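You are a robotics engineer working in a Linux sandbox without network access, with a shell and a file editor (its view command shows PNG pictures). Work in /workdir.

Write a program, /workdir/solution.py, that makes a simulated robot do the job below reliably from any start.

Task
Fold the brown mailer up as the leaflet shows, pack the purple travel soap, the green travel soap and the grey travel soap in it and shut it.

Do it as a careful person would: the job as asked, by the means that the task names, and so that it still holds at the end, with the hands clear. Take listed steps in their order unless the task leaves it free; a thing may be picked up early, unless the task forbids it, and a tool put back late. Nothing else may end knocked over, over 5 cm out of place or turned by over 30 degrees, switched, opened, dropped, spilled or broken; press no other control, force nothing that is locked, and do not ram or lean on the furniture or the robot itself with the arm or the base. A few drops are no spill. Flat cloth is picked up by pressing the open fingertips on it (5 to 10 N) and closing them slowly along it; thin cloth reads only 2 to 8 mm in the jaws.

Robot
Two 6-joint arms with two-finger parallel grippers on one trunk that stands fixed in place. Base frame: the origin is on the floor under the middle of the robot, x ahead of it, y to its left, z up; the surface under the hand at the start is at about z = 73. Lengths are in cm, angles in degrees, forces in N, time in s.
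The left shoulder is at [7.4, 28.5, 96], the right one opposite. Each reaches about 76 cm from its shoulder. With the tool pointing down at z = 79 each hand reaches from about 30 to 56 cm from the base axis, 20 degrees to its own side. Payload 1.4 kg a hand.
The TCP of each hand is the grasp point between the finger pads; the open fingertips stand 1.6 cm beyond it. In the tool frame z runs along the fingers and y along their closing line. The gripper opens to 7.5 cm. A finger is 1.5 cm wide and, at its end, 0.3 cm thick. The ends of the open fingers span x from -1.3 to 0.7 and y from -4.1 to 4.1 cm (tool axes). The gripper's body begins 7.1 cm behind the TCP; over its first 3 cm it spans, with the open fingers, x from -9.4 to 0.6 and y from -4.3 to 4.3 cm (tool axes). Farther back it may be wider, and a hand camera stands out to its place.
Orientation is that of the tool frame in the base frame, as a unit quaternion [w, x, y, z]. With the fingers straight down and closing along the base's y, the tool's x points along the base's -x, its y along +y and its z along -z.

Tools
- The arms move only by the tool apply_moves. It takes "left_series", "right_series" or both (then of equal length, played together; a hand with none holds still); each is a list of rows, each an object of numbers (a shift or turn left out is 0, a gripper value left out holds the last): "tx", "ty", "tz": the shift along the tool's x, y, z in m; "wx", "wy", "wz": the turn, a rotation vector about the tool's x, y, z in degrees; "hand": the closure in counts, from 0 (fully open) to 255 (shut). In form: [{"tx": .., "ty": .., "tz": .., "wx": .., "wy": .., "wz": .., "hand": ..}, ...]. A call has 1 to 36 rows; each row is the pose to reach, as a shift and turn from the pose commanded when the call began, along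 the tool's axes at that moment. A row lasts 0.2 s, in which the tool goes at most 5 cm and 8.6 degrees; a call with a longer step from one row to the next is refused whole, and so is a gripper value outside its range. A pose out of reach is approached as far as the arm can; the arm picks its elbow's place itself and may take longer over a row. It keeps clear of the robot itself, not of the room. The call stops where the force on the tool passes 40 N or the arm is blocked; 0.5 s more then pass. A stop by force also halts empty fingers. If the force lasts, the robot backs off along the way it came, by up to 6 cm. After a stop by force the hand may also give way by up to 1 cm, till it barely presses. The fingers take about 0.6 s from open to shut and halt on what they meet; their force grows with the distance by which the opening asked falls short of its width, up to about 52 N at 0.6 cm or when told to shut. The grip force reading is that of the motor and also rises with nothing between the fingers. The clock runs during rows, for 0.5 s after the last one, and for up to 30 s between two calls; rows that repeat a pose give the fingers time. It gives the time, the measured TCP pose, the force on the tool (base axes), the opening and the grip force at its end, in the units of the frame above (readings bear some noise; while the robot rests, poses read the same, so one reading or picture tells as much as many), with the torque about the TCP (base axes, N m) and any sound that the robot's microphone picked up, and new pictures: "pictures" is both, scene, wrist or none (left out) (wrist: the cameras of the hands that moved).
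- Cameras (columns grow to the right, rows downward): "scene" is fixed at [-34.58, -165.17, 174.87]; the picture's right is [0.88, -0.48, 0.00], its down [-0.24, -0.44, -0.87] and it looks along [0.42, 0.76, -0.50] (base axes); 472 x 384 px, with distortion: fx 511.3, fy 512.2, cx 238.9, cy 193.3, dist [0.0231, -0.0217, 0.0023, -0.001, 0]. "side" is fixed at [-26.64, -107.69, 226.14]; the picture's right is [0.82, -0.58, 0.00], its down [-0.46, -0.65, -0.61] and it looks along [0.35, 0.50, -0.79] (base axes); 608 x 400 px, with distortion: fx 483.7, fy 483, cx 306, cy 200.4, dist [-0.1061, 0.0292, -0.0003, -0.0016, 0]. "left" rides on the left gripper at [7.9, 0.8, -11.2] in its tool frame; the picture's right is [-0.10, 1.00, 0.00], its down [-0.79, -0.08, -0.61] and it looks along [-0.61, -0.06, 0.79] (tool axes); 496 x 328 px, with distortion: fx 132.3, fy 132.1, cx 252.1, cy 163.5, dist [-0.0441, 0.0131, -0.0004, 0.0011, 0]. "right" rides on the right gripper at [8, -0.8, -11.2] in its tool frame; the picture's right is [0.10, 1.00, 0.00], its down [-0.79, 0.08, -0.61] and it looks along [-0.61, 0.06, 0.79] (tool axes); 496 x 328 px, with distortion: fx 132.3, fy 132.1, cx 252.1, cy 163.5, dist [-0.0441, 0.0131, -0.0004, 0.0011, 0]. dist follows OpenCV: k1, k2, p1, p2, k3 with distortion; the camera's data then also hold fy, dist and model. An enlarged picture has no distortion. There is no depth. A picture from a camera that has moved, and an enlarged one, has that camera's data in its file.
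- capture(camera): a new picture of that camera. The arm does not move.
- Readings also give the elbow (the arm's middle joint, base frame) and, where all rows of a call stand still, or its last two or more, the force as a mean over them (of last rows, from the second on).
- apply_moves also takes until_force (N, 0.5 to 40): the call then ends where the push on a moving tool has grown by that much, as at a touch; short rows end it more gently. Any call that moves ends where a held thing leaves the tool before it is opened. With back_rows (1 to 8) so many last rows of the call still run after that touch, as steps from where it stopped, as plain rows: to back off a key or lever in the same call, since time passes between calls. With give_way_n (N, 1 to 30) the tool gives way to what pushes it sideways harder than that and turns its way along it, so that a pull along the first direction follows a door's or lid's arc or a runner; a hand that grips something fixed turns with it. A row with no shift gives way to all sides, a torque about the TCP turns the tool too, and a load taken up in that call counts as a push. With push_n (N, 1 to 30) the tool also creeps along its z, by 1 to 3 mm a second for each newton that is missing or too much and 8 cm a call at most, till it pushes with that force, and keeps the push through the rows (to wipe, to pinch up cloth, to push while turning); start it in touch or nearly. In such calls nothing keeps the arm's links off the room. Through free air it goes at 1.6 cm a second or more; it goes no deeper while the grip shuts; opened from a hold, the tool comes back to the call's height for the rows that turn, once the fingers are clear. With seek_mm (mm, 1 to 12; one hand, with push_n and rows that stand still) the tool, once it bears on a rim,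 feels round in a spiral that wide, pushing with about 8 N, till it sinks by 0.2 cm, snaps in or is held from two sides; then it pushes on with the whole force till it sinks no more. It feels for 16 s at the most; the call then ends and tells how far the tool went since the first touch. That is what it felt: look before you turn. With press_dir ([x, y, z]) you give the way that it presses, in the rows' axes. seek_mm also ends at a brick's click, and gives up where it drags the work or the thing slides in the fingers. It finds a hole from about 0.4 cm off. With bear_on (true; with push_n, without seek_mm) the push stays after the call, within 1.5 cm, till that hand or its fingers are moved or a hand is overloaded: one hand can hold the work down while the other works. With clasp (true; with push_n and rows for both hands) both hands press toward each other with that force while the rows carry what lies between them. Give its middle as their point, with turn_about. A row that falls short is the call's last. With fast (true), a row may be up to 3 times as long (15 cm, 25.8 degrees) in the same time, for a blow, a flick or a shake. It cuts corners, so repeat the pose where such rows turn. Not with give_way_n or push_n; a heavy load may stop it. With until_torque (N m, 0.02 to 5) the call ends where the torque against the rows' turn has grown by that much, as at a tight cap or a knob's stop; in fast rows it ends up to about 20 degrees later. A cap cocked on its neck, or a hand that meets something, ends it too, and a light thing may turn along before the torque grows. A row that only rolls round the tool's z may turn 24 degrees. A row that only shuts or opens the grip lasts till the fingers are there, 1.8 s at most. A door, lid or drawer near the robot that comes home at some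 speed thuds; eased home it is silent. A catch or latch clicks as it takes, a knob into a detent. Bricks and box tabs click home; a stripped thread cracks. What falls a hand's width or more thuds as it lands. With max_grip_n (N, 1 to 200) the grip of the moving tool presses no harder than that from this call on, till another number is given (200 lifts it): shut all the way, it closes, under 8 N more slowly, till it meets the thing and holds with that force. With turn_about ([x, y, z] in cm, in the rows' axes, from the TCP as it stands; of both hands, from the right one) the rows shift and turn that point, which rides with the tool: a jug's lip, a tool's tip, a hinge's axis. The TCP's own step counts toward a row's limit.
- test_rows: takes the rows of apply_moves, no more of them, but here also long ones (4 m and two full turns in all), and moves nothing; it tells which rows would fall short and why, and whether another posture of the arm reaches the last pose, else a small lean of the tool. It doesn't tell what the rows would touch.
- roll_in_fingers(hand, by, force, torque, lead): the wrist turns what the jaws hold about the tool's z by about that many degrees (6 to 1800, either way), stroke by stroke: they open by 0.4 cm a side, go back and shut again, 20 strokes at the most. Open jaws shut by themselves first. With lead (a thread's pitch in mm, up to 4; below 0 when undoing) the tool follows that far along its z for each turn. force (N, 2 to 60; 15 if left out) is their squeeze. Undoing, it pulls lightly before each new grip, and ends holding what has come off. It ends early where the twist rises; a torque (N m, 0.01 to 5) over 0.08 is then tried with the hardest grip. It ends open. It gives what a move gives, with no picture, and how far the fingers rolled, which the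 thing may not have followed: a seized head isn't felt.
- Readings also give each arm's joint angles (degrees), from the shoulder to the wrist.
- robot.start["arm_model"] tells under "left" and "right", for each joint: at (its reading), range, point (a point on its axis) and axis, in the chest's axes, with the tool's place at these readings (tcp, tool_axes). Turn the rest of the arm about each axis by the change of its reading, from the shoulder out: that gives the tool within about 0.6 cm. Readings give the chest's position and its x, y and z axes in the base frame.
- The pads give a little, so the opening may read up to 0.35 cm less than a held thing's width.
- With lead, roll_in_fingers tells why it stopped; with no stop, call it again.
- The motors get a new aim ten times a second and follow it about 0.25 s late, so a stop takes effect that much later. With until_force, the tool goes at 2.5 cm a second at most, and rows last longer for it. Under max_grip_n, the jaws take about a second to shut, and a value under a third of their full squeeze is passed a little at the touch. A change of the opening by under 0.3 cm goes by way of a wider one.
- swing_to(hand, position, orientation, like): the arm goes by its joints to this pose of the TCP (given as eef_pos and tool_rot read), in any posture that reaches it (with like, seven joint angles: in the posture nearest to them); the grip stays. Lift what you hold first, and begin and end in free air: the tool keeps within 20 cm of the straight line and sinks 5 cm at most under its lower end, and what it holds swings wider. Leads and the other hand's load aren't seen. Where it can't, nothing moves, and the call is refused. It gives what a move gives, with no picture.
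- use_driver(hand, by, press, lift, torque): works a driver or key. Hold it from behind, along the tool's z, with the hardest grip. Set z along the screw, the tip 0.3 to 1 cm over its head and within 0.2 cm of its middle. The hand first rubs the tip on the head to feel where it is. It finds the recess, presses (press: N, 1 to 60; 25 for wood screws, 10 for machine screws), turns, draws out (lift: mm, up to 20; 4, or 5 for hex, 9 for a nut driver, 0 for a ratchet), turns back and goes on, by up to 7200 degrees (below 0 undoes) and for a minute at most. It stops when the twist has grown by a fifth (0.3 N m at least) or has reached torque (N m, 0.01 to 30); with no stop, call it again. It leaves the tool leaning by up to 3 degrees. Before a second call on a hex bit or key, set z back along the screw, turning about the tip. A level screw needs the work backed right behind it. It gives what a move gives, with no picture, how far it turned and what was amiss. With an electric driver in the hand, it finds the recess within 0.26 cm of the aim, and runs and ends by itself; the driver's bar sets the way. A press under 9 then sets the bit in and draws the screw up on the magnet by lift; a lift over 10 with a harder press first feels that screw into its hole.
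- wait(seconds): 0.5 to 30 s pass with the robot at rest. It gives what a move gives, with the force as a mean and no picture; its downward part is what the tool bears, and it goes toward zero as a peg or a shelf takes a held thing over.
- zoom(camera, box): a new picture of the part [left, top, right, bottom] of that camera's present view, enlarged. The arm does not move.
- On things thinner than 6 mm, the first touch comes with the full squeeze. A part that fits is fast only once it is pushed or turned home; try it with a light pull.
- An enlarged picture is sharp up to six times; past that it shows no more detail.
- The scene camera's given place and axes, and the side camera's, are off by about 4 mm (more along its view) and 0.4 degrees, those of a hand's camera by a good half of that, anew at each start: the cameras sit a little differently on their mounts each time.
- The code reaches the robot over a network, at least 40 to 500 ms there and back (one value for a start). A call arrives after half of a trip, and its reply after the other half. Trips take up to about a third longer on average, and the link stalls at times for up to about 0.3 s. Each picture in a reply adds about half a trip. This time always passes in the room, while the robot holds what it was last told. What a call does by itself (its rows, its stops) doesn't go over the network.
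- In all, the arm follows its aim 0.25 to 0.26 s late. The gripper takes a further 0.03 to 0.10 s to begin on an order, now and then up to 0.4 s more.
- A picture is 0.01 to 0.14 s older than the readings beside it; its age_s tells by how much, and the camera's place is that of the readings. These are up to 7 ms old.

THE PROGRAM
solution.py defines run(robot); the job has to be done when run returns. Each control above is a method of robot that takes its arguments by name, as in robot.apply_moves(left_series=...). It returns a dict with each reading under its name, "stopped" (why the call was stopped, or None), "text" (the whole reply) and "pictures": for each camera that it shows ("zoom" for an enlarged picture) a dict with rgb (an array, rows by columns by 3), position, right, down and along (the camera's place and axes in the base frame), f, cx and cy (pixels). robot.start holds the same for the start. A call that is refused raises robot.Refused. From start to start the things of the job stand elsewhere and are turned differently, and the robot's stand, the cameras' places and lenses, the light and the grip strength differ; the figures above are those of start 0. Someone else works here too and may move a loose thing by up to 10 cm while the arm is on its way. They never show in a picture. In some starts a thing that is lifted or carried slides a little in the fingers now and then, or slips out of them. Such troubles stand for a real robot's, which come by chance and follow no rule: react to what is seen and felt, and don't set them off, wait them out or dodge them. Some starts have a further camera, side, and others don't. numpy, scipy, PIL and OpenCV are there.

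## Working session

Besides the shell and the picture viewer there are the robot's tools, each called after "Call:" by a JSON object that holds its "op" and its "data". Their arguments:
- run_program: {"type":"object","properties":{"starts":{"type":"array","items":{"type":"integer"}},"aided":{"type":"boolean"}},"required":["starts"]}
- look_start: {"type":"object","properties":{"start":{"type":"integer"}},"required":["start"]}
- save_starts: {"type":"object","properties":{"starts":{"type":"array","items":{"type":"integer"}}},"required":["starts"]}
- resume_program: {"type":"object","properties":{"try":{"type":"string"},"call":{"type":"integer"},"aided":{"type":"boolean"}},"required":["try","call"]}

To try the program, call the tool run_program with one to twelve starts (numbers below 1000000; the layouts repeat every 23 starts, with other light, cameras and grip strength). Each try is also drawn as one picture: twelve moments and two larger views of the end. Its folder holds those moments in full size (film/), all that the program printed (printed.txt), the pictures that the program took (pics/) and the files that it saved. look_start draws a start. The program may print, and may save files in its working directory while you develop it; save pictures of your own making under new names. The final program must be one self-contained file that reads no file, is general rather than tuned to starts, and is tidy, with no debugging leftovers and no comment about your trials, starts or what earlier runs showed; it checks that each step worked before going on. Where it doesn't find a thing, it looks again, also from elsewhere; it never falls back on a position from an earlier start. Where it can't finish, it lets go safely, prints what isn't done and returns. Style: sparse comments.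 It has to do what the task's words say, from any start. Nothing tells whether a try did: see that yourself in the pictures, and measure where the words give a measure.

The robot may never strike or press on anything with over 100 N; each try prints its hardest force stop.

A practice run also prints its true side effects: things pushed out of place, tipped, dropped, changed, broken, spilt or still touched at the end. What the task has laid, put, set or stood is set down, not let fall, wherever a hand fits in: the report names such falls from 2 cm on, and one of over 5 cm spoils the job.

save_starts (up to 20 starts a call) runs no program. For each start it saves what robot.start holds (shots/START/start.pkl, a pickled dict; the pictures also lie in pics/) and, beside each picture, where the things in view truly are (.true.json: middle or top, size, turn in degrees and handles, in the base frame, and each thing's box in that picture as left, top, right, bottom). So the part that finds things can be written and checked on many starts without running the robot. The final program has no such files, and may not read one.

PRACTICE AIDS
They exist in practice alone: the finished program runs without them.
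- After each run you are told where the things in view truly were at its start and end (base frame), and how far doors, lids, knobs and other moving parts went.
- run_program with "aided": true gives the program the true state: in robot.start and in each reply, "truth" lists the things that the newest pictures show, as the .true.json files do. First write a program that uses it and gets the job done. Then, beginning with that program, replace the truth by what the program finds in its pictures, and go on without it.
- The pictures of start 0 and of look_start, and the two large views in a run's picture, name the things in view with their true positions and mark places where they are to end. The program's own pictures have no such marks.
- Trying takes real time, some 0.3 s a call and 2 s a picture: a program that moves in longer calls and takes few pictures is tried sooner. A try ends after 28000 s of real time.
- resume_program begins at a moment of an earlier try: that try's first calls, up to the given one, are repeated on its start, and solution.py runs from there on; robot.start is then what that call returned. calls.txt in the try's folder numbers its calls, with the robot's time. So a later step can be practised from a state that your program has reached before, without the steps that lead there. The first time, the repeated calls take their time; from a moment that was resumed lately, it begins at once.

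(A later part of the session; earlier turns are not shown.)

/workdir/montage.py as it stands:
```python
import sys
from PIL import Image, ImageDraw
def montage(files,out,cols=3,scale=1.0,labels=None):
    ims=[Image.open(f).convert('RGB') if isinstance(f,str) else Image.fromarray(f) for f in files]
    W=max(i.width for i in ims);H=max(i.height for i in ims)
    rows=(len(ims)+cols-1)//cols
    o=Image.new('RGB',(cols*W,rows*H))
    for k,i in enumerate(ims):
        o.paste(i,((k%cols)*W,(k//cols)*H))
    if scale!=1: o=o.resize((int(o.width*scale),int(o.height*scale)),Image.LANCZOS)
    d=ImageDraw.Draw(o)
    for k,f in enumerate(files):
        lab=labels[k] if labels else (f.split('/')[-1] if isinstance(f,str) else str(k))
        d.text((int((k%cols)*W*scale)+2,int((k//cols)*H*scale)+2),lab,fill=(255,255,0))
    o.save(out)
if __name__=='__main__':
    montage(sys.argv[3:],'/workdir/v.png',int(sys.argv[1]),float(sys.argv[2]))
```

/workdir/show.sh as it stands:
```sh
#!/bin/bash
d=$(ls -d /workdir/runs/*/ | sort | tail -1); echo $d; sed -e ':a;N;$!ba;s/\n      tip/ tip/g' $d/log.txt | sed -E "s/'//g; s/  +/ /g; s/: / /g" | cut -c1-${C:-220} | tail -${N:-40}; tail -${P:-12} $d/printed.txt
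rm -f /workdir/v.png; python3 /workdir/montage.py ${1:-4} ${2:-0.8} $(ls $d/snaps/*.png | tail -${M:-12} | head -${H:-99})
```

```bash
cd /workdir; M=16 N=60 ./show.sh 4 0.8
```

```text
/workdir/runs/092_start9/
== next lock_right 347 t 563.5
 ! 357 apply_moves heard click, click
 look 365 [41.7 -1. ] -92 true ([41.4, -1.3], -93.0) 0.91 front 88/90 back 90/88 topR 80/90 topL 80/90 innerL 100/90
# 369 lock_right ([41.4, -1.3], -93.0, 0) {}
== next pack_soaps 369 t 603.3
 soap 372 purple off 0.3 [39.2 46.5] 41 true ([39.7, 46.0, 73.9], 41.0)
# 379 placed ([41.4, -1.3], -93.0, 0) {back 88, front 90, innerL 90, outerL 90, ear_bL 90, ear_fL 90, topL 90, innerR 89, ear_bR 90, outerR 90, ear_fR 90} tip [-1.15 0.21 1.35] F [-0.1 0.3 -1.9] w 4.96
# 382 out ([41.5, -1.3], -92.0, 0) {lid -14, back 88, front 90, topL 90, innerL 90, outerL 90, ear_bL 90, topR 90, ear_fL 90, wingL 3, innerR 89} tip [-1.54 0.25 9.83] F [ 0.4 -0.5 2.3] w 5.77
 soap 385 green off 0.5 [65.2 33.3] 87 true ([65.1, 32.6, 73.9], 88.0)
 soap 389 green off 0.5 [47.5 33.5] 87 true ([47.4, 32.9, 73.9], 88.0)
 soap 392 green off 0.4 [47.1 33.5] 87 true ([47.4, 32.9, 73.9], 88.0)
# 400 placed ([41.5, -1.3], -92.0, 0) {back 88, front 90, innerL 90, outerL 90, ear_bL 90, topL 90, ear_fL 90, lid -14, innerR 89, outerR 90, ear_bR 90} tip [-1.26 0.21 3.03] F [ 0.3 0.5 -1.9] w 4.96
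# 403 out ([41.5, -1.3], -92.0, 0) {lid -14, back 88, front 90, topL 90, innerL 90, topR 90, outerL 90, ear_bL 90, ear_fL 90, wingL 3, innerR 89} tip [-1.41 0.16 10.01] F [0.5 0.1 1.2] w 5.77
 soap 407 grey off 0.2 [ 38.5 -48. ] 5 true ([38.6, -48.2, 73.9], -175.0)
# 414 placed ([41.5, -1.3], -92.0, 0) {back 88, front 90, innerR 89, topR 90, lid -14, outerR 90, ear_bR 90, ear_fR 90, innerL 90, topL 90, outerL 90} tip [1.05 0.15 4.55] F [ 0.3 0.3 -0.3] w 4.96
# 417 out ([41.5, -1.3], -92.0, 0) {lid -14, front 90, back 88, topR 90, innerR 89, topL 90, outerR 90, ear_fR 90, ear_bR 90} tip [ 1.22 0.1 10.03] F [ 0. -0.1 1.7] w 5.77
 look 419 [41.8 -1. ] -92 true ([41.5, -1.3], -92.0) 0.94 front 88/? back 90/? topR 80/90 innerR 100/89 topL 80/90 innerL 100/90
== next fold_wings 422 t 711.4
 look 428 [41. 0.1] -92 true ([40.7, -0.2], -92.0) 0.91 front 88/90 back 88/88 innerR 100/89 topL 80/90 innerL 100/90
# 435 60 ([40.8, 0.0], -91.0, 0) {wingR 44, ear_fL 90, front 89, innerL 90, topL 90, outerL 90, topR 90, ear_bL 90, ear_bR 90, outerR 90, back 88} tip [12.55 5.77 13.17] F [-2.9 0.2 0.1] w 3.66
# 437 135 ([40.8, 0.2], -91.0, 0) {wingR 134, ear_fL 90, front 89, innerL 90, topL 90, outerL 90, lid -12, topR 90, ear_bL 90, ear_bR 90} tip [ 6.48 6.64 13.71] F [-1.9 0.9 -0.4] w 5.7
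# 439 peak ([40.8, 0.2], -90.0, 0) {wingR 159, ear_fL 90, front 89, innerL 90, topL 90, lid -12, outerL 90, ear_bL 90, topR 90, ear_bR 90} tip [ 4.87 6.98 13.51] F [-2.2 0.1 -0.5] w 2.85
# 441 off ([40.8, 0.3], -91.0, 0) {ear_fL 90, front 89, wingR 81, innerL 90, topL 90, outerL 90, ear_bL 90, topR 90, back 88, ear_bR 90, outerR 90} tip [14.34 4.32 13.76] F [1.2 0.1 0.8] w 4.51
 look 445 [41.1 0.6] -91 true ([40.8, 0.3], -91.0) 0.93 front 88/? back 89/? topR 80/90 innerR 100/89 wingR 82/81 topL 80/90 innerL 100/90 wingL 4/3
 look 454 [40.8 -0.2] -89 true ([40.5, -0.3], -89.0) 0.92 front 87/89 back 89/88 topR 80/90 innerR 100/89 innerL 100/90
# 461 60 ([40.5, -0.5], -89.0, 0) {wingL 42, front 90, ear_fR 90, innerR 89, topR 90, outerR 90, topL 90, ear_bR 90, ear_bL 90, outerL 90, innerL 90} tip [-12.71 5.63 13.14] F [ 2.9 -0.5 0.6] w 3.66
# 463 135 ([40.7, -0.7], -90.0, 1) {wingL 136, front 90, ear_fR 90, innerR 89, topR 90, outerR 90, lid -14, topL 90, ear_bR 90, ear_bL 90} tip [-6.57 6.64 13.71] F [ 2. 0.7 -0.4] w 5.66
# 465 peak ([40.8, -0.8], -91.0, 0) {wingL 160, front 90, ear_fR 90, lid -13, innerR 89, topR 90, outerR 90, topL 90, ear_bR 90, ear_bL 90} tip [-4.8 6.76 13.42] F [ 1.9 0.2 -0.2] w 2.85
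# 467 off ([40.7, -0.9], -90.0, 0) {front 90, ear_fR 90, wingL 81, innerR 89, topR 90, outerR 90, topL 90, ear_bR 90, ear_bL 90, back 89, outerL 90} tip [-14.44 4.17 13.51] F [-1.5 -0.3 1.5] w 4.55
 look 470 [41. -0.6] -90 true ([40.7, -0.9], -90.0) 0.92 front 90/90 back 90/89 topR 80/90 innerR 100/89 wingR 82/81 topL 80/90 wingL 84/?
== next fold_tuck 473 t 778.4
# 477 around ([40.7, -0.9], -90.0, 0) {lid -13, wingR 81, wingL 81, topR 90, back 89, ear_bR 90, topL 90, innerR 89, outerR 90, ear_fR 90} tip [ 1.84 8.82 21.9 ] F [-0.3 0.7 -0.9] w 7.51
# 479 pinched ([40.7, -0.9], -90.0, 0) {lid -8, wingR 81, wingL 81, topR 90, back 89, ear_bR 90, topL 90, innerR 89, outerR 90, ear_fR 90} tip [ 1.9 7.42 21.11] F [ 0.5 -0.5 0. ] w 3.33
# 481 peak ([43.8, -0.2], -89.0, 0) {tuck 86, wingR 81, topR 90, wingL 81, back 89, front 90, innerR 89, outerR 90, ear_bR 90, ear_fR 90} tip [ 1.58 4.45 18.77] F [ 1.4 -1.1 0.2] w 0.26
# 485 off ([43.5, -0.5], -90.0, 0) {tuck 43, wingR 81, lid -6, wingL 81, topR 90, front 90, topL 90, innerR 89, ear_fR 90, outerR 90, back 89} tip [ 1.93 1.66 24.99] F [ 1.1 -1.1 1.4] w 4.03
 look 485 [43.9 -0.2] -90 true ([43.5, -0.5], -90.0) 0.92 front 89/90 back 91/89 tuck 44/43 topR 80/90 innerR 100/89 topL 80/90
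== next shut 488 t 796.6
# 492 6 ([43.5, -0.5], -90.0, 0) {tuck 62, lid 18, wingR 81, wingL 81, topR 90, topL 90, back 91, front 90, innerR 89, innerL 90, outerR 90} tip [-0.35 0.75 19.28] F [-0.7 -0.5 -2.5] w 7.44
# 494 4 ([43.6, -0.4], -90.0, 0) {tuck 122, lid 23, wingR 85, wingL 85, front 90, topR 90, topL 90, back 91, innerR 89, innerL 90, outerR 90} tip [-0.56 -0.2 14.57] F [-0.7 -0.4 -3.2] w 4.44
# 496 4 ([43.5, -0.4], -90.0, 2) {tuck 144, lid 24, wingL 86, wingR 85, front 90, topL 90, topR 92, back 91, innerL 90, innerR 88, outerL 90} tip [-0.62 -0.13 14.73] F [-1.2 -3.2 -5.9] w 4.44
# 498 2 ([43.5, -0.4], -90.0, 0) {tuck 117, lid 62, front 90, wingR 88, wingL 89, topR 95, topL 90, back 91, ear_fR 90, ear_fL 90, innerR 86} tip [-0.37 -3.18 9.98] F [ 0.1 0.6 -5. ] w 3.66
# 500 1 ([43.5, -0.4], -90.0, 0) {tuck 108, lid 61, front 90, wingR 88, wingL 89, topR 95, topL 90, back 91, ear_fR 90, ear_fL 90, innerR 86} tip [-0.38 -3.76 9.28] F [ 0.7 -0.6 -3.1] w 5.55
# 502 5 ([43.3, -0.6], -90.0, 0) {front 89, tuck 88, lid 92, ear_fR 90, wingR 88, ear_fL 90, innerR 86, topR 95, back 91, wingL 89, outerR 90} tip [ 0.09 -5.63 4.88] F [-0.6 1.8 -6.3] w 7.51
# 504 1 ([43.3, -0.6], -90.0, 0) {front 89, tuck 88, lid 92, ear_fR 90, wingR 88, ear_fL 90, innerR 86, topR 95, back 91, wingL 89, outerR 90} tip [ 0.19 -5.65 4.77] F [ 0.1 0.5 -10.3] w 7.51
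# 507 1 ([43.3, -0.6], -90.0, 0) {front 89, tuck 88, lid 92, ear_fR 90, wingR 88, ear_fL 90, innerR 86, topR 95, back 91, wingL 89, outerR 90} tip [ 0.1 -5.37 5.07] F [ 0. 0.1 -0.4] w 7.51
 look 510 [43.6 -0.2] -90 true ([43.3, -0.6], -90.0) 0.94 front 88/? back 90/? lid 105/? topR 80/95 innerR 100/86 wingR 82/88 topL 79/90 innerL 100/90 wingL 84/89
```

View /workdir/v.png

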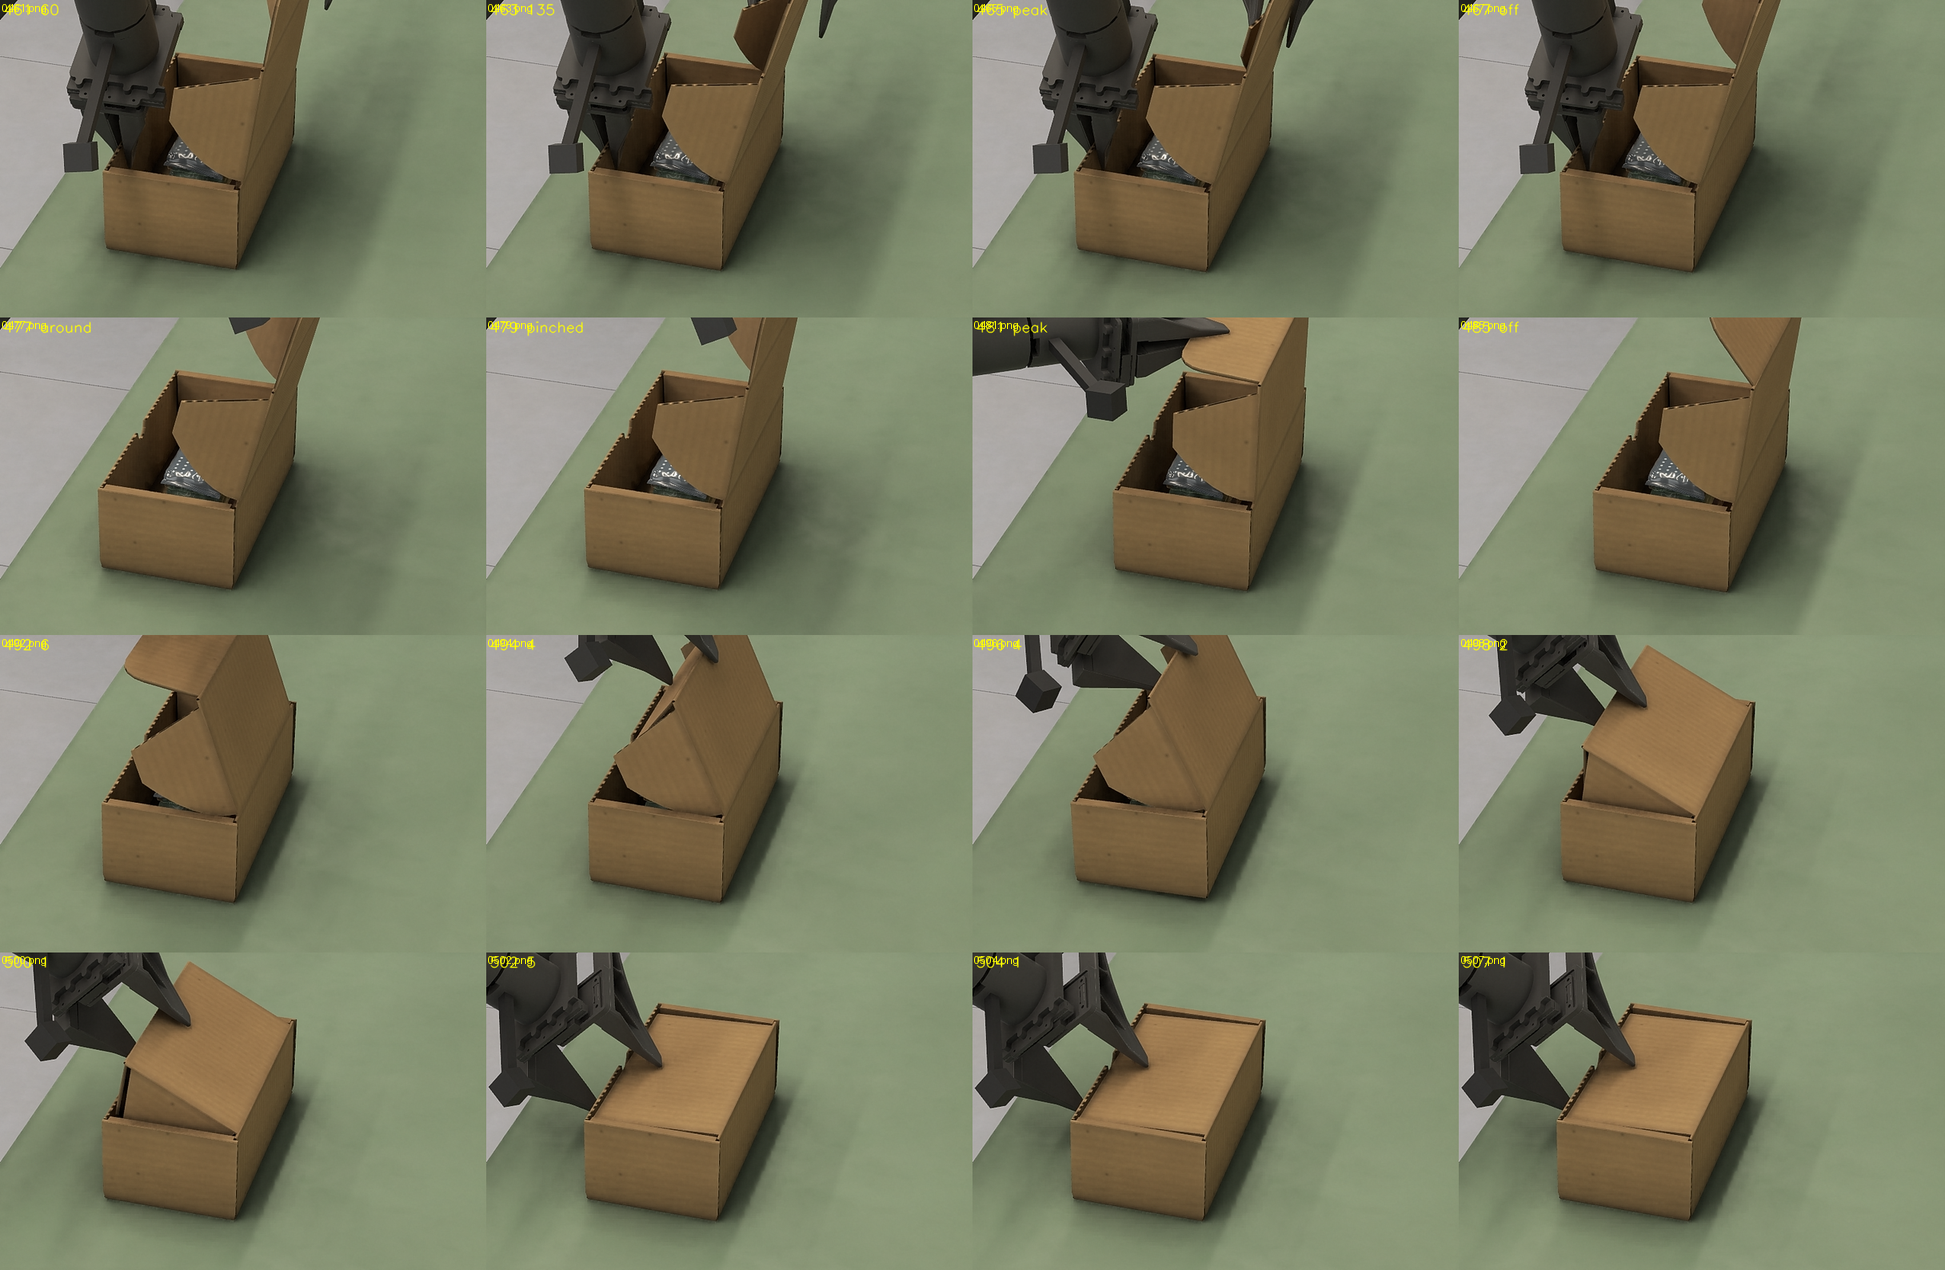

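```bash
cd /workdir; rm -rf src_092; cp -r src src_092; cat src/d_sight.py src/d_table.py
```

```text
from c_shape import *

# Ranges of log(red / green), log(blue / green) and log(green), each less that of the table.
COLOURS = {
    'table': [(-0.1, 0.08), (-0.12, 0.09), (-0.9, 0.4)],
    'card': [(0.17, 0.6), (-0.4, 0.03), (-1.5, 0.6)],
    'purple': [(0.17, 0.9), (0.22, 0.9), (-1.2, 0.7)],
    'green': [(-0.12, 0.1), (-0.03, 0.2), (0.14, 1)],
    'grey': [(-0.03, 0.18), (0.12, 0.35), (-0.6, 0.9)],
}


def build_edges(step=0.6):
    points, outward, owner = [], [], []
    for i, (_, _, _, outline) in enumerate(PANELS.values()):
        for a, b in zip(outline, np.roll(outline, -1, 0)):
            count = max(1, int(np.linalg.norm(b - a) / step))
            for s in (np.arange(count) + 0.5) / count:
                points.append([*(a + s * (b - a)), CARD / 2])
                outward.append(unit([(b - a)[1], (a - b)[0], 0]))
                owner.append(i)
    return np.array(points), np.array(outward), np.array(owner)


def build_lineage():
    carried = np.zeros((len(PANELS), len(HINGES)))
    for i, name in enumerate(PANELS):
        while name != 'base':
            carried[i, HINGES.index(name)] = 1
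            name = PANELS[name][0]
    return carried


def build_patches(step=2.4):
    xy = np.mgrid[-24:24.1:step, -11.4:30:step].reshape(2, -1).T
    owner, which = np.nonzero([inside(p[3], xy, -0.2) for p in PANELS.values()])
    return np.pad(xy[which], ((0, 0), (0, 1))), owner


def spread(frames, points, owner):
    """Where points of the flat blank lie, with its panels at these frames."""
    return np.einsum('nij,nj->ni', frames[owner, :3, :3], points) + frames[owner, :3, 3]


EDGE_POINTS, EDGE_OUTWARD, EDGE_OWNER = build_edges()
PATCHES = build_patches()
LINEAGE = build_lineage()
CUT = distance([p[3] for p in PANELS.values()], EDGE_POINTS + 0.05 * EDGE_OUTWARD) > 0


def likeness(kind, colours):
    """From 0 to 1: how like that kind of thing the colours are."""
    low, high = np.array(COLOURS[kind], float).T[..., None]
    return np.clip(0.5 + np.min(np.minimum(colours - low, high - colours) / [[0.05], [0.05], [0.12]], 0), 0, 1)


def small_pose(x):
    return pose(x[3:6], cv2.Rodrigues(np.radians(x[:3]))[0])


def twist(point, axis):
    return np.radians(np.r_[axis, cross(point, axis)])


def frame_twists(T):
    """The twists of a degree about, and a centimetre along, each axis of the frame."""
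    return np.column_stack([twist(T[:3, 3], a) for a in T[:3, :3].T] + [np.r_[0, 0, 0, a] for a in T[:3, :3].T])


def first_hit(eye, points, frames):
    """For the ray through each point: how far on it meets card (1 = at the point), and on which panel."""
    depth, which = np.full(len(points), np.inf), np.full(len(points), -1)
    for i, (frame, (_, _, _, outline)) in enumerate(zip(frames, PANELS.values())):
        back = inv(frame)
        o = apply(back, eye)
        d = apply(back, points) - o
        t = (CARD / 2 - o[2]) / np.where(abs(d[:, 2]) < 1e-9, 1e-9, d[:, 2])
        hit = (t > 0) & (t < depth) & inside(outline, o[:2] + t[:, None] * d[:, :2], 0.12)
        depth[hit], which[hit] = t[hit], i
    return depth, which


class View:
    """One picture, with the camera's pose as far as it is known."""

    def __init__(self, name, picture, reading, spheres, tint=None):
        self.name, self.picture, self.reading, self.spheres = name, picture, reading, spheres
        self.jitter = np.zeros(6)
        u, _, v = np.linalg.svd(np.column_stack([picture[k] for k in ('right', 'down', 'along')]))
        self.pose = self.given = pose(picture['position'], u @ v)
        r, g, b = np.log(gaussian_filter(picture['rgb'].astype(np.float32), (0.7, 0.7, 0)) + 3).transpose(2, 0, 1)
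        self.size = np.array(g.shape[::-1])
        self.colours = np.array([r - g, b - g, g])
        self.tint = self.table_tint() if tint is None else tint
        self.colours -= self.tint[:, None, None]
        self.brown = (self.colours[0] - 0.5 * self.colours[1]) / 0.38

    def table_tint(self):
        """The table's colour in this camera. All colours are then reckoned from it."""
        points = np.mgrid[20:80, -60:60, TABLE:TABLE + 1].reshape(3, -1).T
        colours = self.colours_at(points[self.clear(points)])
        green = (colours[0] < 0.08) & (colours[1] < -0.09)
        return np.median(colours[:, green], axis=1) if green.sum() > 50 else np.array([-0.09, -0.22, 4.85])

    def colours_at(self, points):
        uv = self.project(points)
        return np.array([self.sample(c, uv) for c in self.colours])

    def project(self, points):
        c = self.picture
        d = apply(inv(self.pose), points)
        z = np.maximum(d[..., 2], 0.3 * np.linalg.norm(d, axis=-1))
        x, y = d[..., 0] / z, d[..., 1] / z
        k1, k2, p1, p2, k3 = c.get('dist', np.zeros(5))
        r = x * x + y * y
        g = 1 + k1 * r + k2 * r * r + k3 * r ** 3
        return np.stack([c['cx'] + c['f'] * (x * g + 2 * p1 * x * y + p2 * (r + 2 * x * x)),
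                         c['cy'] + c.get('fy', c['f']) * (y * g + p1 * (r + 2 * y * y) + 2 * p2 * x * y)], -1)

    def shows(self, points, border=3):
        uv = self.project(points)
        d = apply(inv(self.pose), points)
        return np.all((uv > border) & (uv < self.size - 1 - border), -1) & (d[..., 2] > 0.3 * np.linalg.norm(d, axis=-1))

    def sample(self, image, uv):
        return map_coordinates(image, [uv[..., 1], uv[..., 0]], order=1, mode='nearest')

    def clear(self, points):
        """Which of the points are in the picture and not behind the robot."""
        eye = self.pose[:3, 3]
        c = self.spheres[:, :3] - eye
        keep = np.linalg.norm(c, axis=1) > self.spheres[:, 3] + 3.5
        c, r = c[keep].astype(np.float32), self.spheres[keep, 3] + 0.25
        shown = self.shows(points)
        ray = points[shown] - eye
        span = np.linalg.norm(ray, axis=1)[:, None]
        along = (ray / span).astype(np.float32) @ c.T
        behind = np.any((along > np.sqrt(np.sum(c * c, 1) - r * r).astype(np.float32)) & (along < span), 1)
        t = (np.array(SHELF)[:, None] - eye) / np.where(ray == 0, 1e-9, ray)
        shown[shown] = ~behind & (t.min(0).max(1).clip(0) > t.max(0).min(1).clip(None, 1))
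        return shown

    def edges(self, frames, which=slice(None)):
        """The mailer's edges that this view should show."""
        eye, owner = self.pose[:3, 3], EDGE_OWNER[which]
        F = frames[owner]
        X = spread(frames, EDGE_POINTS[which], owner)
        out = np.einsum('nij,nj->ni', F[:, :3, :3], EDGE_OUTWARD[which])
        face = F[:, :3, 2]
        span = np.linalg.norm(X - eye, axis=1)
        across = np.cross(np.cross(face, out), X - eye)
        across /= np.linalg.norm(across, axis=1)[:, None]
        across *= np.where(np.sum(across * out, 1) < 0, -1, 1)[:, None]
        depth, _ = first_hit(eye, X - 0.05 * out, frames)
        keep = self.clear(X) & ((1 - depth) * span < 0.45)
        X, face, across, owner, out = X[keep], face[keep], across[keep], owner[keep], out[keep]
        X = X + face * (CARD / 2 * np.clip(np.sum(face * across, 1) * 4, -1, 1))[:, None]
        free = np.all([first_hit(eye, X + d * across, frames)[1] < 0 for d in (0.3, 0.7)], 0)
        uv = self.project(X)
        tangent = self.project(X + 0.05 * np.cross(face, out)) - uv
        normal = tangent[:, ::-1] * [1, -1] / np.linalg.norm(tangent, axis=1)[:, None].clip(1e-9)
        scale = np.sum((self.project(X + 0.05 * across) - uv) * normal, 1) / 0.05
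        return dict(X=X, across=across, owner=owner, free=free, uv=uv, step=normal * scale[:, None], pixel=1 / abs(scale))

    def contrast(self, e):
        """How well the picture bears these edges out, by its changes of light and colour across them."""
        pitch = np.maximum(0.07, 0.8 * e['pixel'])[:, None]
        across = (np.arange(-7, 5) * pitch)[..., None] * e['step'][:, None]
        side = e['step'][:, ::-1] * [1, -1]
        uv = e['uv'][:, None, None] + across[:, :, None] + np.array([-0.3, 0, 0.3])[:, None] * side[:, None, None]
        light, brown = (self.sample(image, uv).mean(2) for image in (self.colours[2], self.brown))
        change = (abs(light[:, 3:] - light[:, :-3]) + 0.3 * abs(brown[:, 3:] - brown[:, :-3])).max(1)
        card = brown[:, :4].max(1) > 0.65
        return 0.6 * np.sum((np.clip(change / 0.1, 0, 2) * card - 1) * np.minimum(1, 0.12 / e['pixel']))

    def match(self, e, reach):
        """How far across each edge the picture shows it (cm), and how clearly."""
        reach = np.maximum(reach, 2.5 * e['pixel'])
        pitch = np.maximum(reach / 24, 0.6 * e['pixel'])
        s = np.arange(-30, 31) * pitch[:, None]
        uv = e['uv'][:, None] + s[..., None] * e['step'][:, None]
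        brown, lit = self.sample(self.brown, uv), self.sample(self.colours[2], uv[:, 12:]) > -0.75
        score = (brown[:, 4:-8] - brown[:, 8:-4]) * (brown[:, :-12] > 0.65) * (brown[:, 12:] < brown[:, :-12] - 0.5)
        score *= e['free'][:, None] * lit
        s = s[:, 6:-6]
        best = np.argmax(np.minimum(score, 0.6) * (1.2 - (s / reach[:, None]) ** 2).clip(0), 1)[:, None]
        near = score * (abs(np.arange(s.shape[1]) - best) <= 4)
        peak = near.max(1)
        weight = (near - 0.5 * peak[:, None]).clip(0) + 1e-12
        return np.sum(weight * s, 1) / weight.sum(1), (peak > 0.16) * 1.0


class Sight:
    """Keeps the mailer's pose, its fold angles and the errors of arms and cameras, and fits them to pictures."""

    def __init__(self, arms):
        self.arms = arms
        arm = [2.5, 2.5, 2, 2.5, 2.5, 3] + [0.6] * 6 + [0.5] * 6 + [0.25] * 6
        self.slots = {'left': slice(0, 24), 'right': slice(24, 48), 'scene': slice(48, 54), 'side': slice(54, 60)}
        self.errors = np.zeros(60)
        self.cover = np.diag(np.square(arm * 2 + [0.4, 0.4, 0.4, 0.4, 0.4, 0.8] * 2))
        self.local = {side: np.zeros(6) for side in SIDES}
        self.box = np.eye(4)
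        self.angles = dict(FLAT)

    def true(self, side, reading):
        arm = self.arms[side]
        return arm.bent(reading, arm.error_terms(reading) @ self.errors[self.slots[side]][:18] + self.local[side])

    def aim(self, side, T):
        reading = T
        for _ in range(3):
            reading = reading @ inv(self.true(side, reading)) @ T
        return reading

    def frames(self, box=None, angles=None):
        return (self.box if box is None else box) @ np.array(list(panel_frames(angles or self.angles).values()))

    def place(self, view, errors=None, jitter=None):
        """Sets the view's pose; gives its twists for the lasting errors and for the passing ones."""
        x = (self.errors if errors is None else errors)[self.slots[view.name]]
        jitter = view.jitter if jitter is None else jitter
        if view.reading is None:
            view.pose = view.given @ small_pose(x + 0.1 * jitter)
            return frame_twists(view.pose), 0.1 * frame_twists(view.pose)
        arm = self.arms[view.name]
        terms = arm.error_terms(view.reading)
        view.pose = arm.bent(view.reading, terms @ x[:18] + jitter) @ inv(view.reading) @ view.given @ small_pose(x[18:])
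        joints = np.column_stack([twist(*s) for s in arm.screws(view.reading)])
        return np.hstack([joints @ terms, frame_twists(view.pose)]), joints

    def fit(self, views, slide, doubts, box=None, angles=None):
        """Fits the edges in the views. slide: doubt of the box's place (cm); doubts: of the folds (degrees)."""
        box0, angles0 = (self.box if box is None else box), (angles or self.angles)
        size = 79 + 6 * len(views)
        prior = np.diag(1 / np.r_[np.ones(60), slide * 4, slide, slide, [doubts.get(h, 1.0) for h in HINGES],
                                  [0.3] * 6 * len(views)] ** 2)
        prior[:60, :60] = np.linalg.inv(self.cover)
        u, cover, doubt = np.zeros(size), np.linalg.inv(prior), np.linalg.inv(prior)
        for shrink in (1, 0.7, 0.5, 0.3, 0.2, 0.1, 0.05, 0, 0):
            box = box0 @ small_pose(np.r_[0, 0, u[60:63], 0])
            angles = {h: angles0[h] + d for h, d in zip(HINGES, u[63:79])}
            frames = self.frames(box, angles)
            hinges = np.column_stack([twist(apply(F, p), F[:3, :3] @ cross(o, UP))
                                      for F, (_, p, o, _) in zip(frames[1:], list(PANELS.values())[1:])])
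            parts = []
            for i, view in enumerate(views):
                lasting, passing = self.place(view, self.errors + u[:60], u[79 + 6 * i:85 + 6 * i])
                e = view.edges(frames)
                w = np.hstack([np.cross(e['X'], e['across']), e['across']])
                J = np.zeros((len(w), size))
                J[:, self.slots[view.name]] = -w @ lasting
                J[:, 79 + 6 * i:85 + 6 * i] = -w @ passing
                J[:, 60:63] = w @ frame_twists(box)[:, 2:5]
                J[:, 63:79] = w @ hinges * LINEAGE[e['owner']]
                reach = 0.3 + 2.2 * np.sqrt(np.sum(J @ (shrink ** 2 * doubt + cover * (shrink < 1)) * J, 1)).clip(0, 2)
                offset, clear = view.match(e, reach)
                parts.append((J, offset, clear, reach, 0.1 + e['pixel'], e['owner'], e['free']))
                view.found = e, offset, clear
            J, offset, clear, reach, noise, owner, free = map(np.concatenate, zip(*parts))
            step = np.zeros(size)
            for soft in (0.6, 0.35, 0.25):
                weight = clear / noise ** 2 / (1 + ((offset - J @ step) / (soft * reach)) ** 2) ** 2
                cover = np.linalg.inv(prior + J.T * weight @ J)
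                step = cover @ (J.T @ (weight * offset) - prior @ u)
            u += step
        good = (clear > 0) & (abs(offset - J @ step) < 0.06 + noise * 0.6)
        return SimpleNamespace(
            box=box0 @ small_pose(np.r_[0, 0, u[60:63], 0]), angles={h: angles0[h] + d for h, d in zip(HINGES, u[63:79])},
            doubts=dict(zip(HINGES, np.sqrt(np.diag(cover))[63:79])), errors=self.errors + u[:60], cover=cover[:60, :60],
            jitters=list(zip(views, u[79:].reshape(-1, 6))),
            good=int(good.sum()), share=good[free].mean() if free.any() else 0.0, strain=float(u @ prior @ u),
            support={n: (int(good[owner == i].sum()), int(np.sum(free & (owner == i)))) for i, n in enumerate(PANELS)})

    def scan(self, views, fit, hinge):
        """The angle of this fold, from all that it can have, whose edges the views show best."""
        moved = LINEAGE[EDGE_OWNER, HINGES.index(hinge)] * CUT > 0
        tries = np.r_[fit.angles[hinge], -45:125:3]
        score = [sum(view.contrast(view.edges(frames, moved)) for view in views)
                 for frames in (self.frames(fit.box, {**fit.angles, hinge: angle}) for angle in tries)]
        score = score - np.minimum(abs(tries - tries[0]) / 3, 5)
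        return tries[score.argmax()]

    def search(self, views):
        """The mailer's rough pose anywhere on the table, from where the views show card."""
        shape = spread(self.frames(np.eye(4)), *PATCHES)
        low, step = np.array([-15, -70, TABLE]), np.array([1.25, 1.25, 3])
        cells = np.array([90, 113, round(shape[:, 2].max() / 3) + 1])
        points = low + step * np.indices(cells).reshape(3, -1).T
        votes = np.zeros(len(points))
        for view in views:
            self.place(view)
            seen = view.clear(points)
            votes[seen] += 2 * likeness('card', view.colours_at(points[seen])) - 1
        votes = gaussian_filter(votes.reshape(cells), (1, 1, 0))
        places = np.mgrid[20:62:1.25, -36:36:1.25, TABLE:TABLE + 1].reshape(3, -1).T
        found = []
        for yaw in range(0, 360, 6):
            index = np.round((places[:, None] + shape @ rot(UP, yaw).T - low) / step).astype(int).clip(0, cells - 1)
            score = votes[tuple(index.T)].mean(0)
            found.append((score.max(), yaw, *places[score.argmax()]))
        _, yaw, *place = max(found)
        return pose(place, rot(UP, yaw))

    def accept(self, fit):
        self.box, self.angles, self.errors = fit.box, fit.angles, fit.errors
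        self.cover = fit.cover + 1e-4 * np.eye(60)
        for view, jitter in fit.jitters:
            view.jitter = self.local[view.name] = jitter
            self.place(view)
from d_sight import *

SOAP = np.array([9.1, 5.0, 1.8])
SOAPS = ('purple', 'green', 'grey')


def from_above(views, points, kinds):
    """For each kind, how much the points look like it (-1 to 1; 0 if unseen). Sharper views count more."""
    flat = points.reshape(-1, 3)
    total, weights = np.zeros((len(kinds), len(flat))), np.full(len(flat), 1e-9)
    for view in views:
        seen = view.clear(flat)
        ray = view.pose[:3, 3] - flat[seen]
        span = np.linalg.norm(ray, axis=1)
        weight = (ray[:, 2] / span) ** 2 * np.minimum(view.picture['f'] / span, 8) ** 2
        colours = view.colours_at(flat[seen])
        if 'green' in kinds and seen.any():
            light = np.full(len(flat), np.median(colours[2]))
            light[seen] = colours[2]
            light = np.clip(128 + 80 * light, 0, 255).astype(np.uint8).reshape(points.shape[:2])
            colours[2] -= np.clip((cv2.medianBlur(light, 41).ravel()[seen] - 128.0) / 80, -0.25, 0.25)
        total[:, seen] += weight * (2 * np.array([likeness(kind, colours) for kind in kinds]) - 1)
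        weights[seen] += weight
    return (total / weights).reshape(-1, *points.shape[:2]).astype(np.float32)


def grid(low, high, z, cell=0.5):
    return np.mgrid[low[0]:high[0]:cell, low[1]:high[1]:cell, z:z + 0.5][..., 0].transpose(1, 2, 0)


def find_soap(views, kind, region, level=TABLE):
    """The pose of the soap's middle within the region, and how well it shows (up to 1)."""
    points = grid(region.min(0) - 7, region.max(0) + 7, level + 0.65 * SOAP[2])
    middles = points[14:-14, 14:-14, :2]
    soap, table, card = from_above(views, points, [kind, 'table', 'card'])
    ground = np.minimum(np.maximum(table, card), -soap)
    patch = grid((-7, -7), (7.1, 7.1), 0)

    def scores(yaw):
        out = np.max(abs(patch @ rot(UP, yaw))[..., :2] - SOAP[:2] / 2, -1)
        body, ring = np.clip(0.5 - out / 0.6, 0, 1), np.clip(0.5 + out / 0.6, 0, 1) * np.clip((2 - out) / 0.5, 0, 1)
        a, b = (cv2.matchTemplate(image, (mask / mask.sum()).astype(np.float32), cv2.TM_CCORR)
                for image, mask in ((soap, body), (ground, ring)))
        return (a + b) / 2 - (abs(a - b) - 0.35).clip(0) / 2

    yaws = np.arange(0, 180, 7.5)
    score = np.array([scores(yaw) for yaw in yaws]) - ~inside(region, middles)
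    best = np.unravel_index(score.argmax(), score.shape)
    weight = (score - score.max() + 0.06).clip(0) * (np.linalg.norm(middles - middles[best[1:]], axis=-1) < 2)
    middle = np.tensordot(weight.sum(0), middles) / weight.sum()
    yaw = np.angle(weight.sum((1, 2)) @ np.exp(2j * np.radians(yaws)), deg=True) / 2
    return pose([*middle, level + SOAP[2] / 2], rot(UP, yaw)), score.max()


def soap_outline(soap):
    return hull(apply(soap, np.array([[1, 1, 0], [1, -1, 0], [-1, 1, 0], [-1, -1, 0]]) * SOAP / 2))


def chart_table(views, covered):
    """The table's outline, and those of the large things that stand on it."""
    points = grid((5, -90), (112, 90), TABLE, 1.0)
    bare = cv2.morphologyEx((from_above(views, points, ['table'])[0] > 0).astype(np.uint8), cv2.MORPH_OPEN, np.ones((3, 3)))
    taken = distance(covered, points) < 1.5
    _, labels, stats, _ = cv2.connectedComponentsWithStats(bare | taken)
    outline = hull(points[(labels == 1 + stats[1:, 4].argmax()) & (bare > 0)])
    rest = (inside(outline, points, -2) & (bare == 0) & ~taken).astype(np.uint8)
    count, labels, stats, _ = cv2.connectedComponentsWithStats(cv2.morphologyEx(rest, cv2.MORPH_OPEN, cv2.getStructuringElement(cv2.MORPH_ELLIPSE, (7, 7))))
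    return outline, [hull(points[labels == i]) for i in range(1, count) if stats[i, 4] > 200]
```

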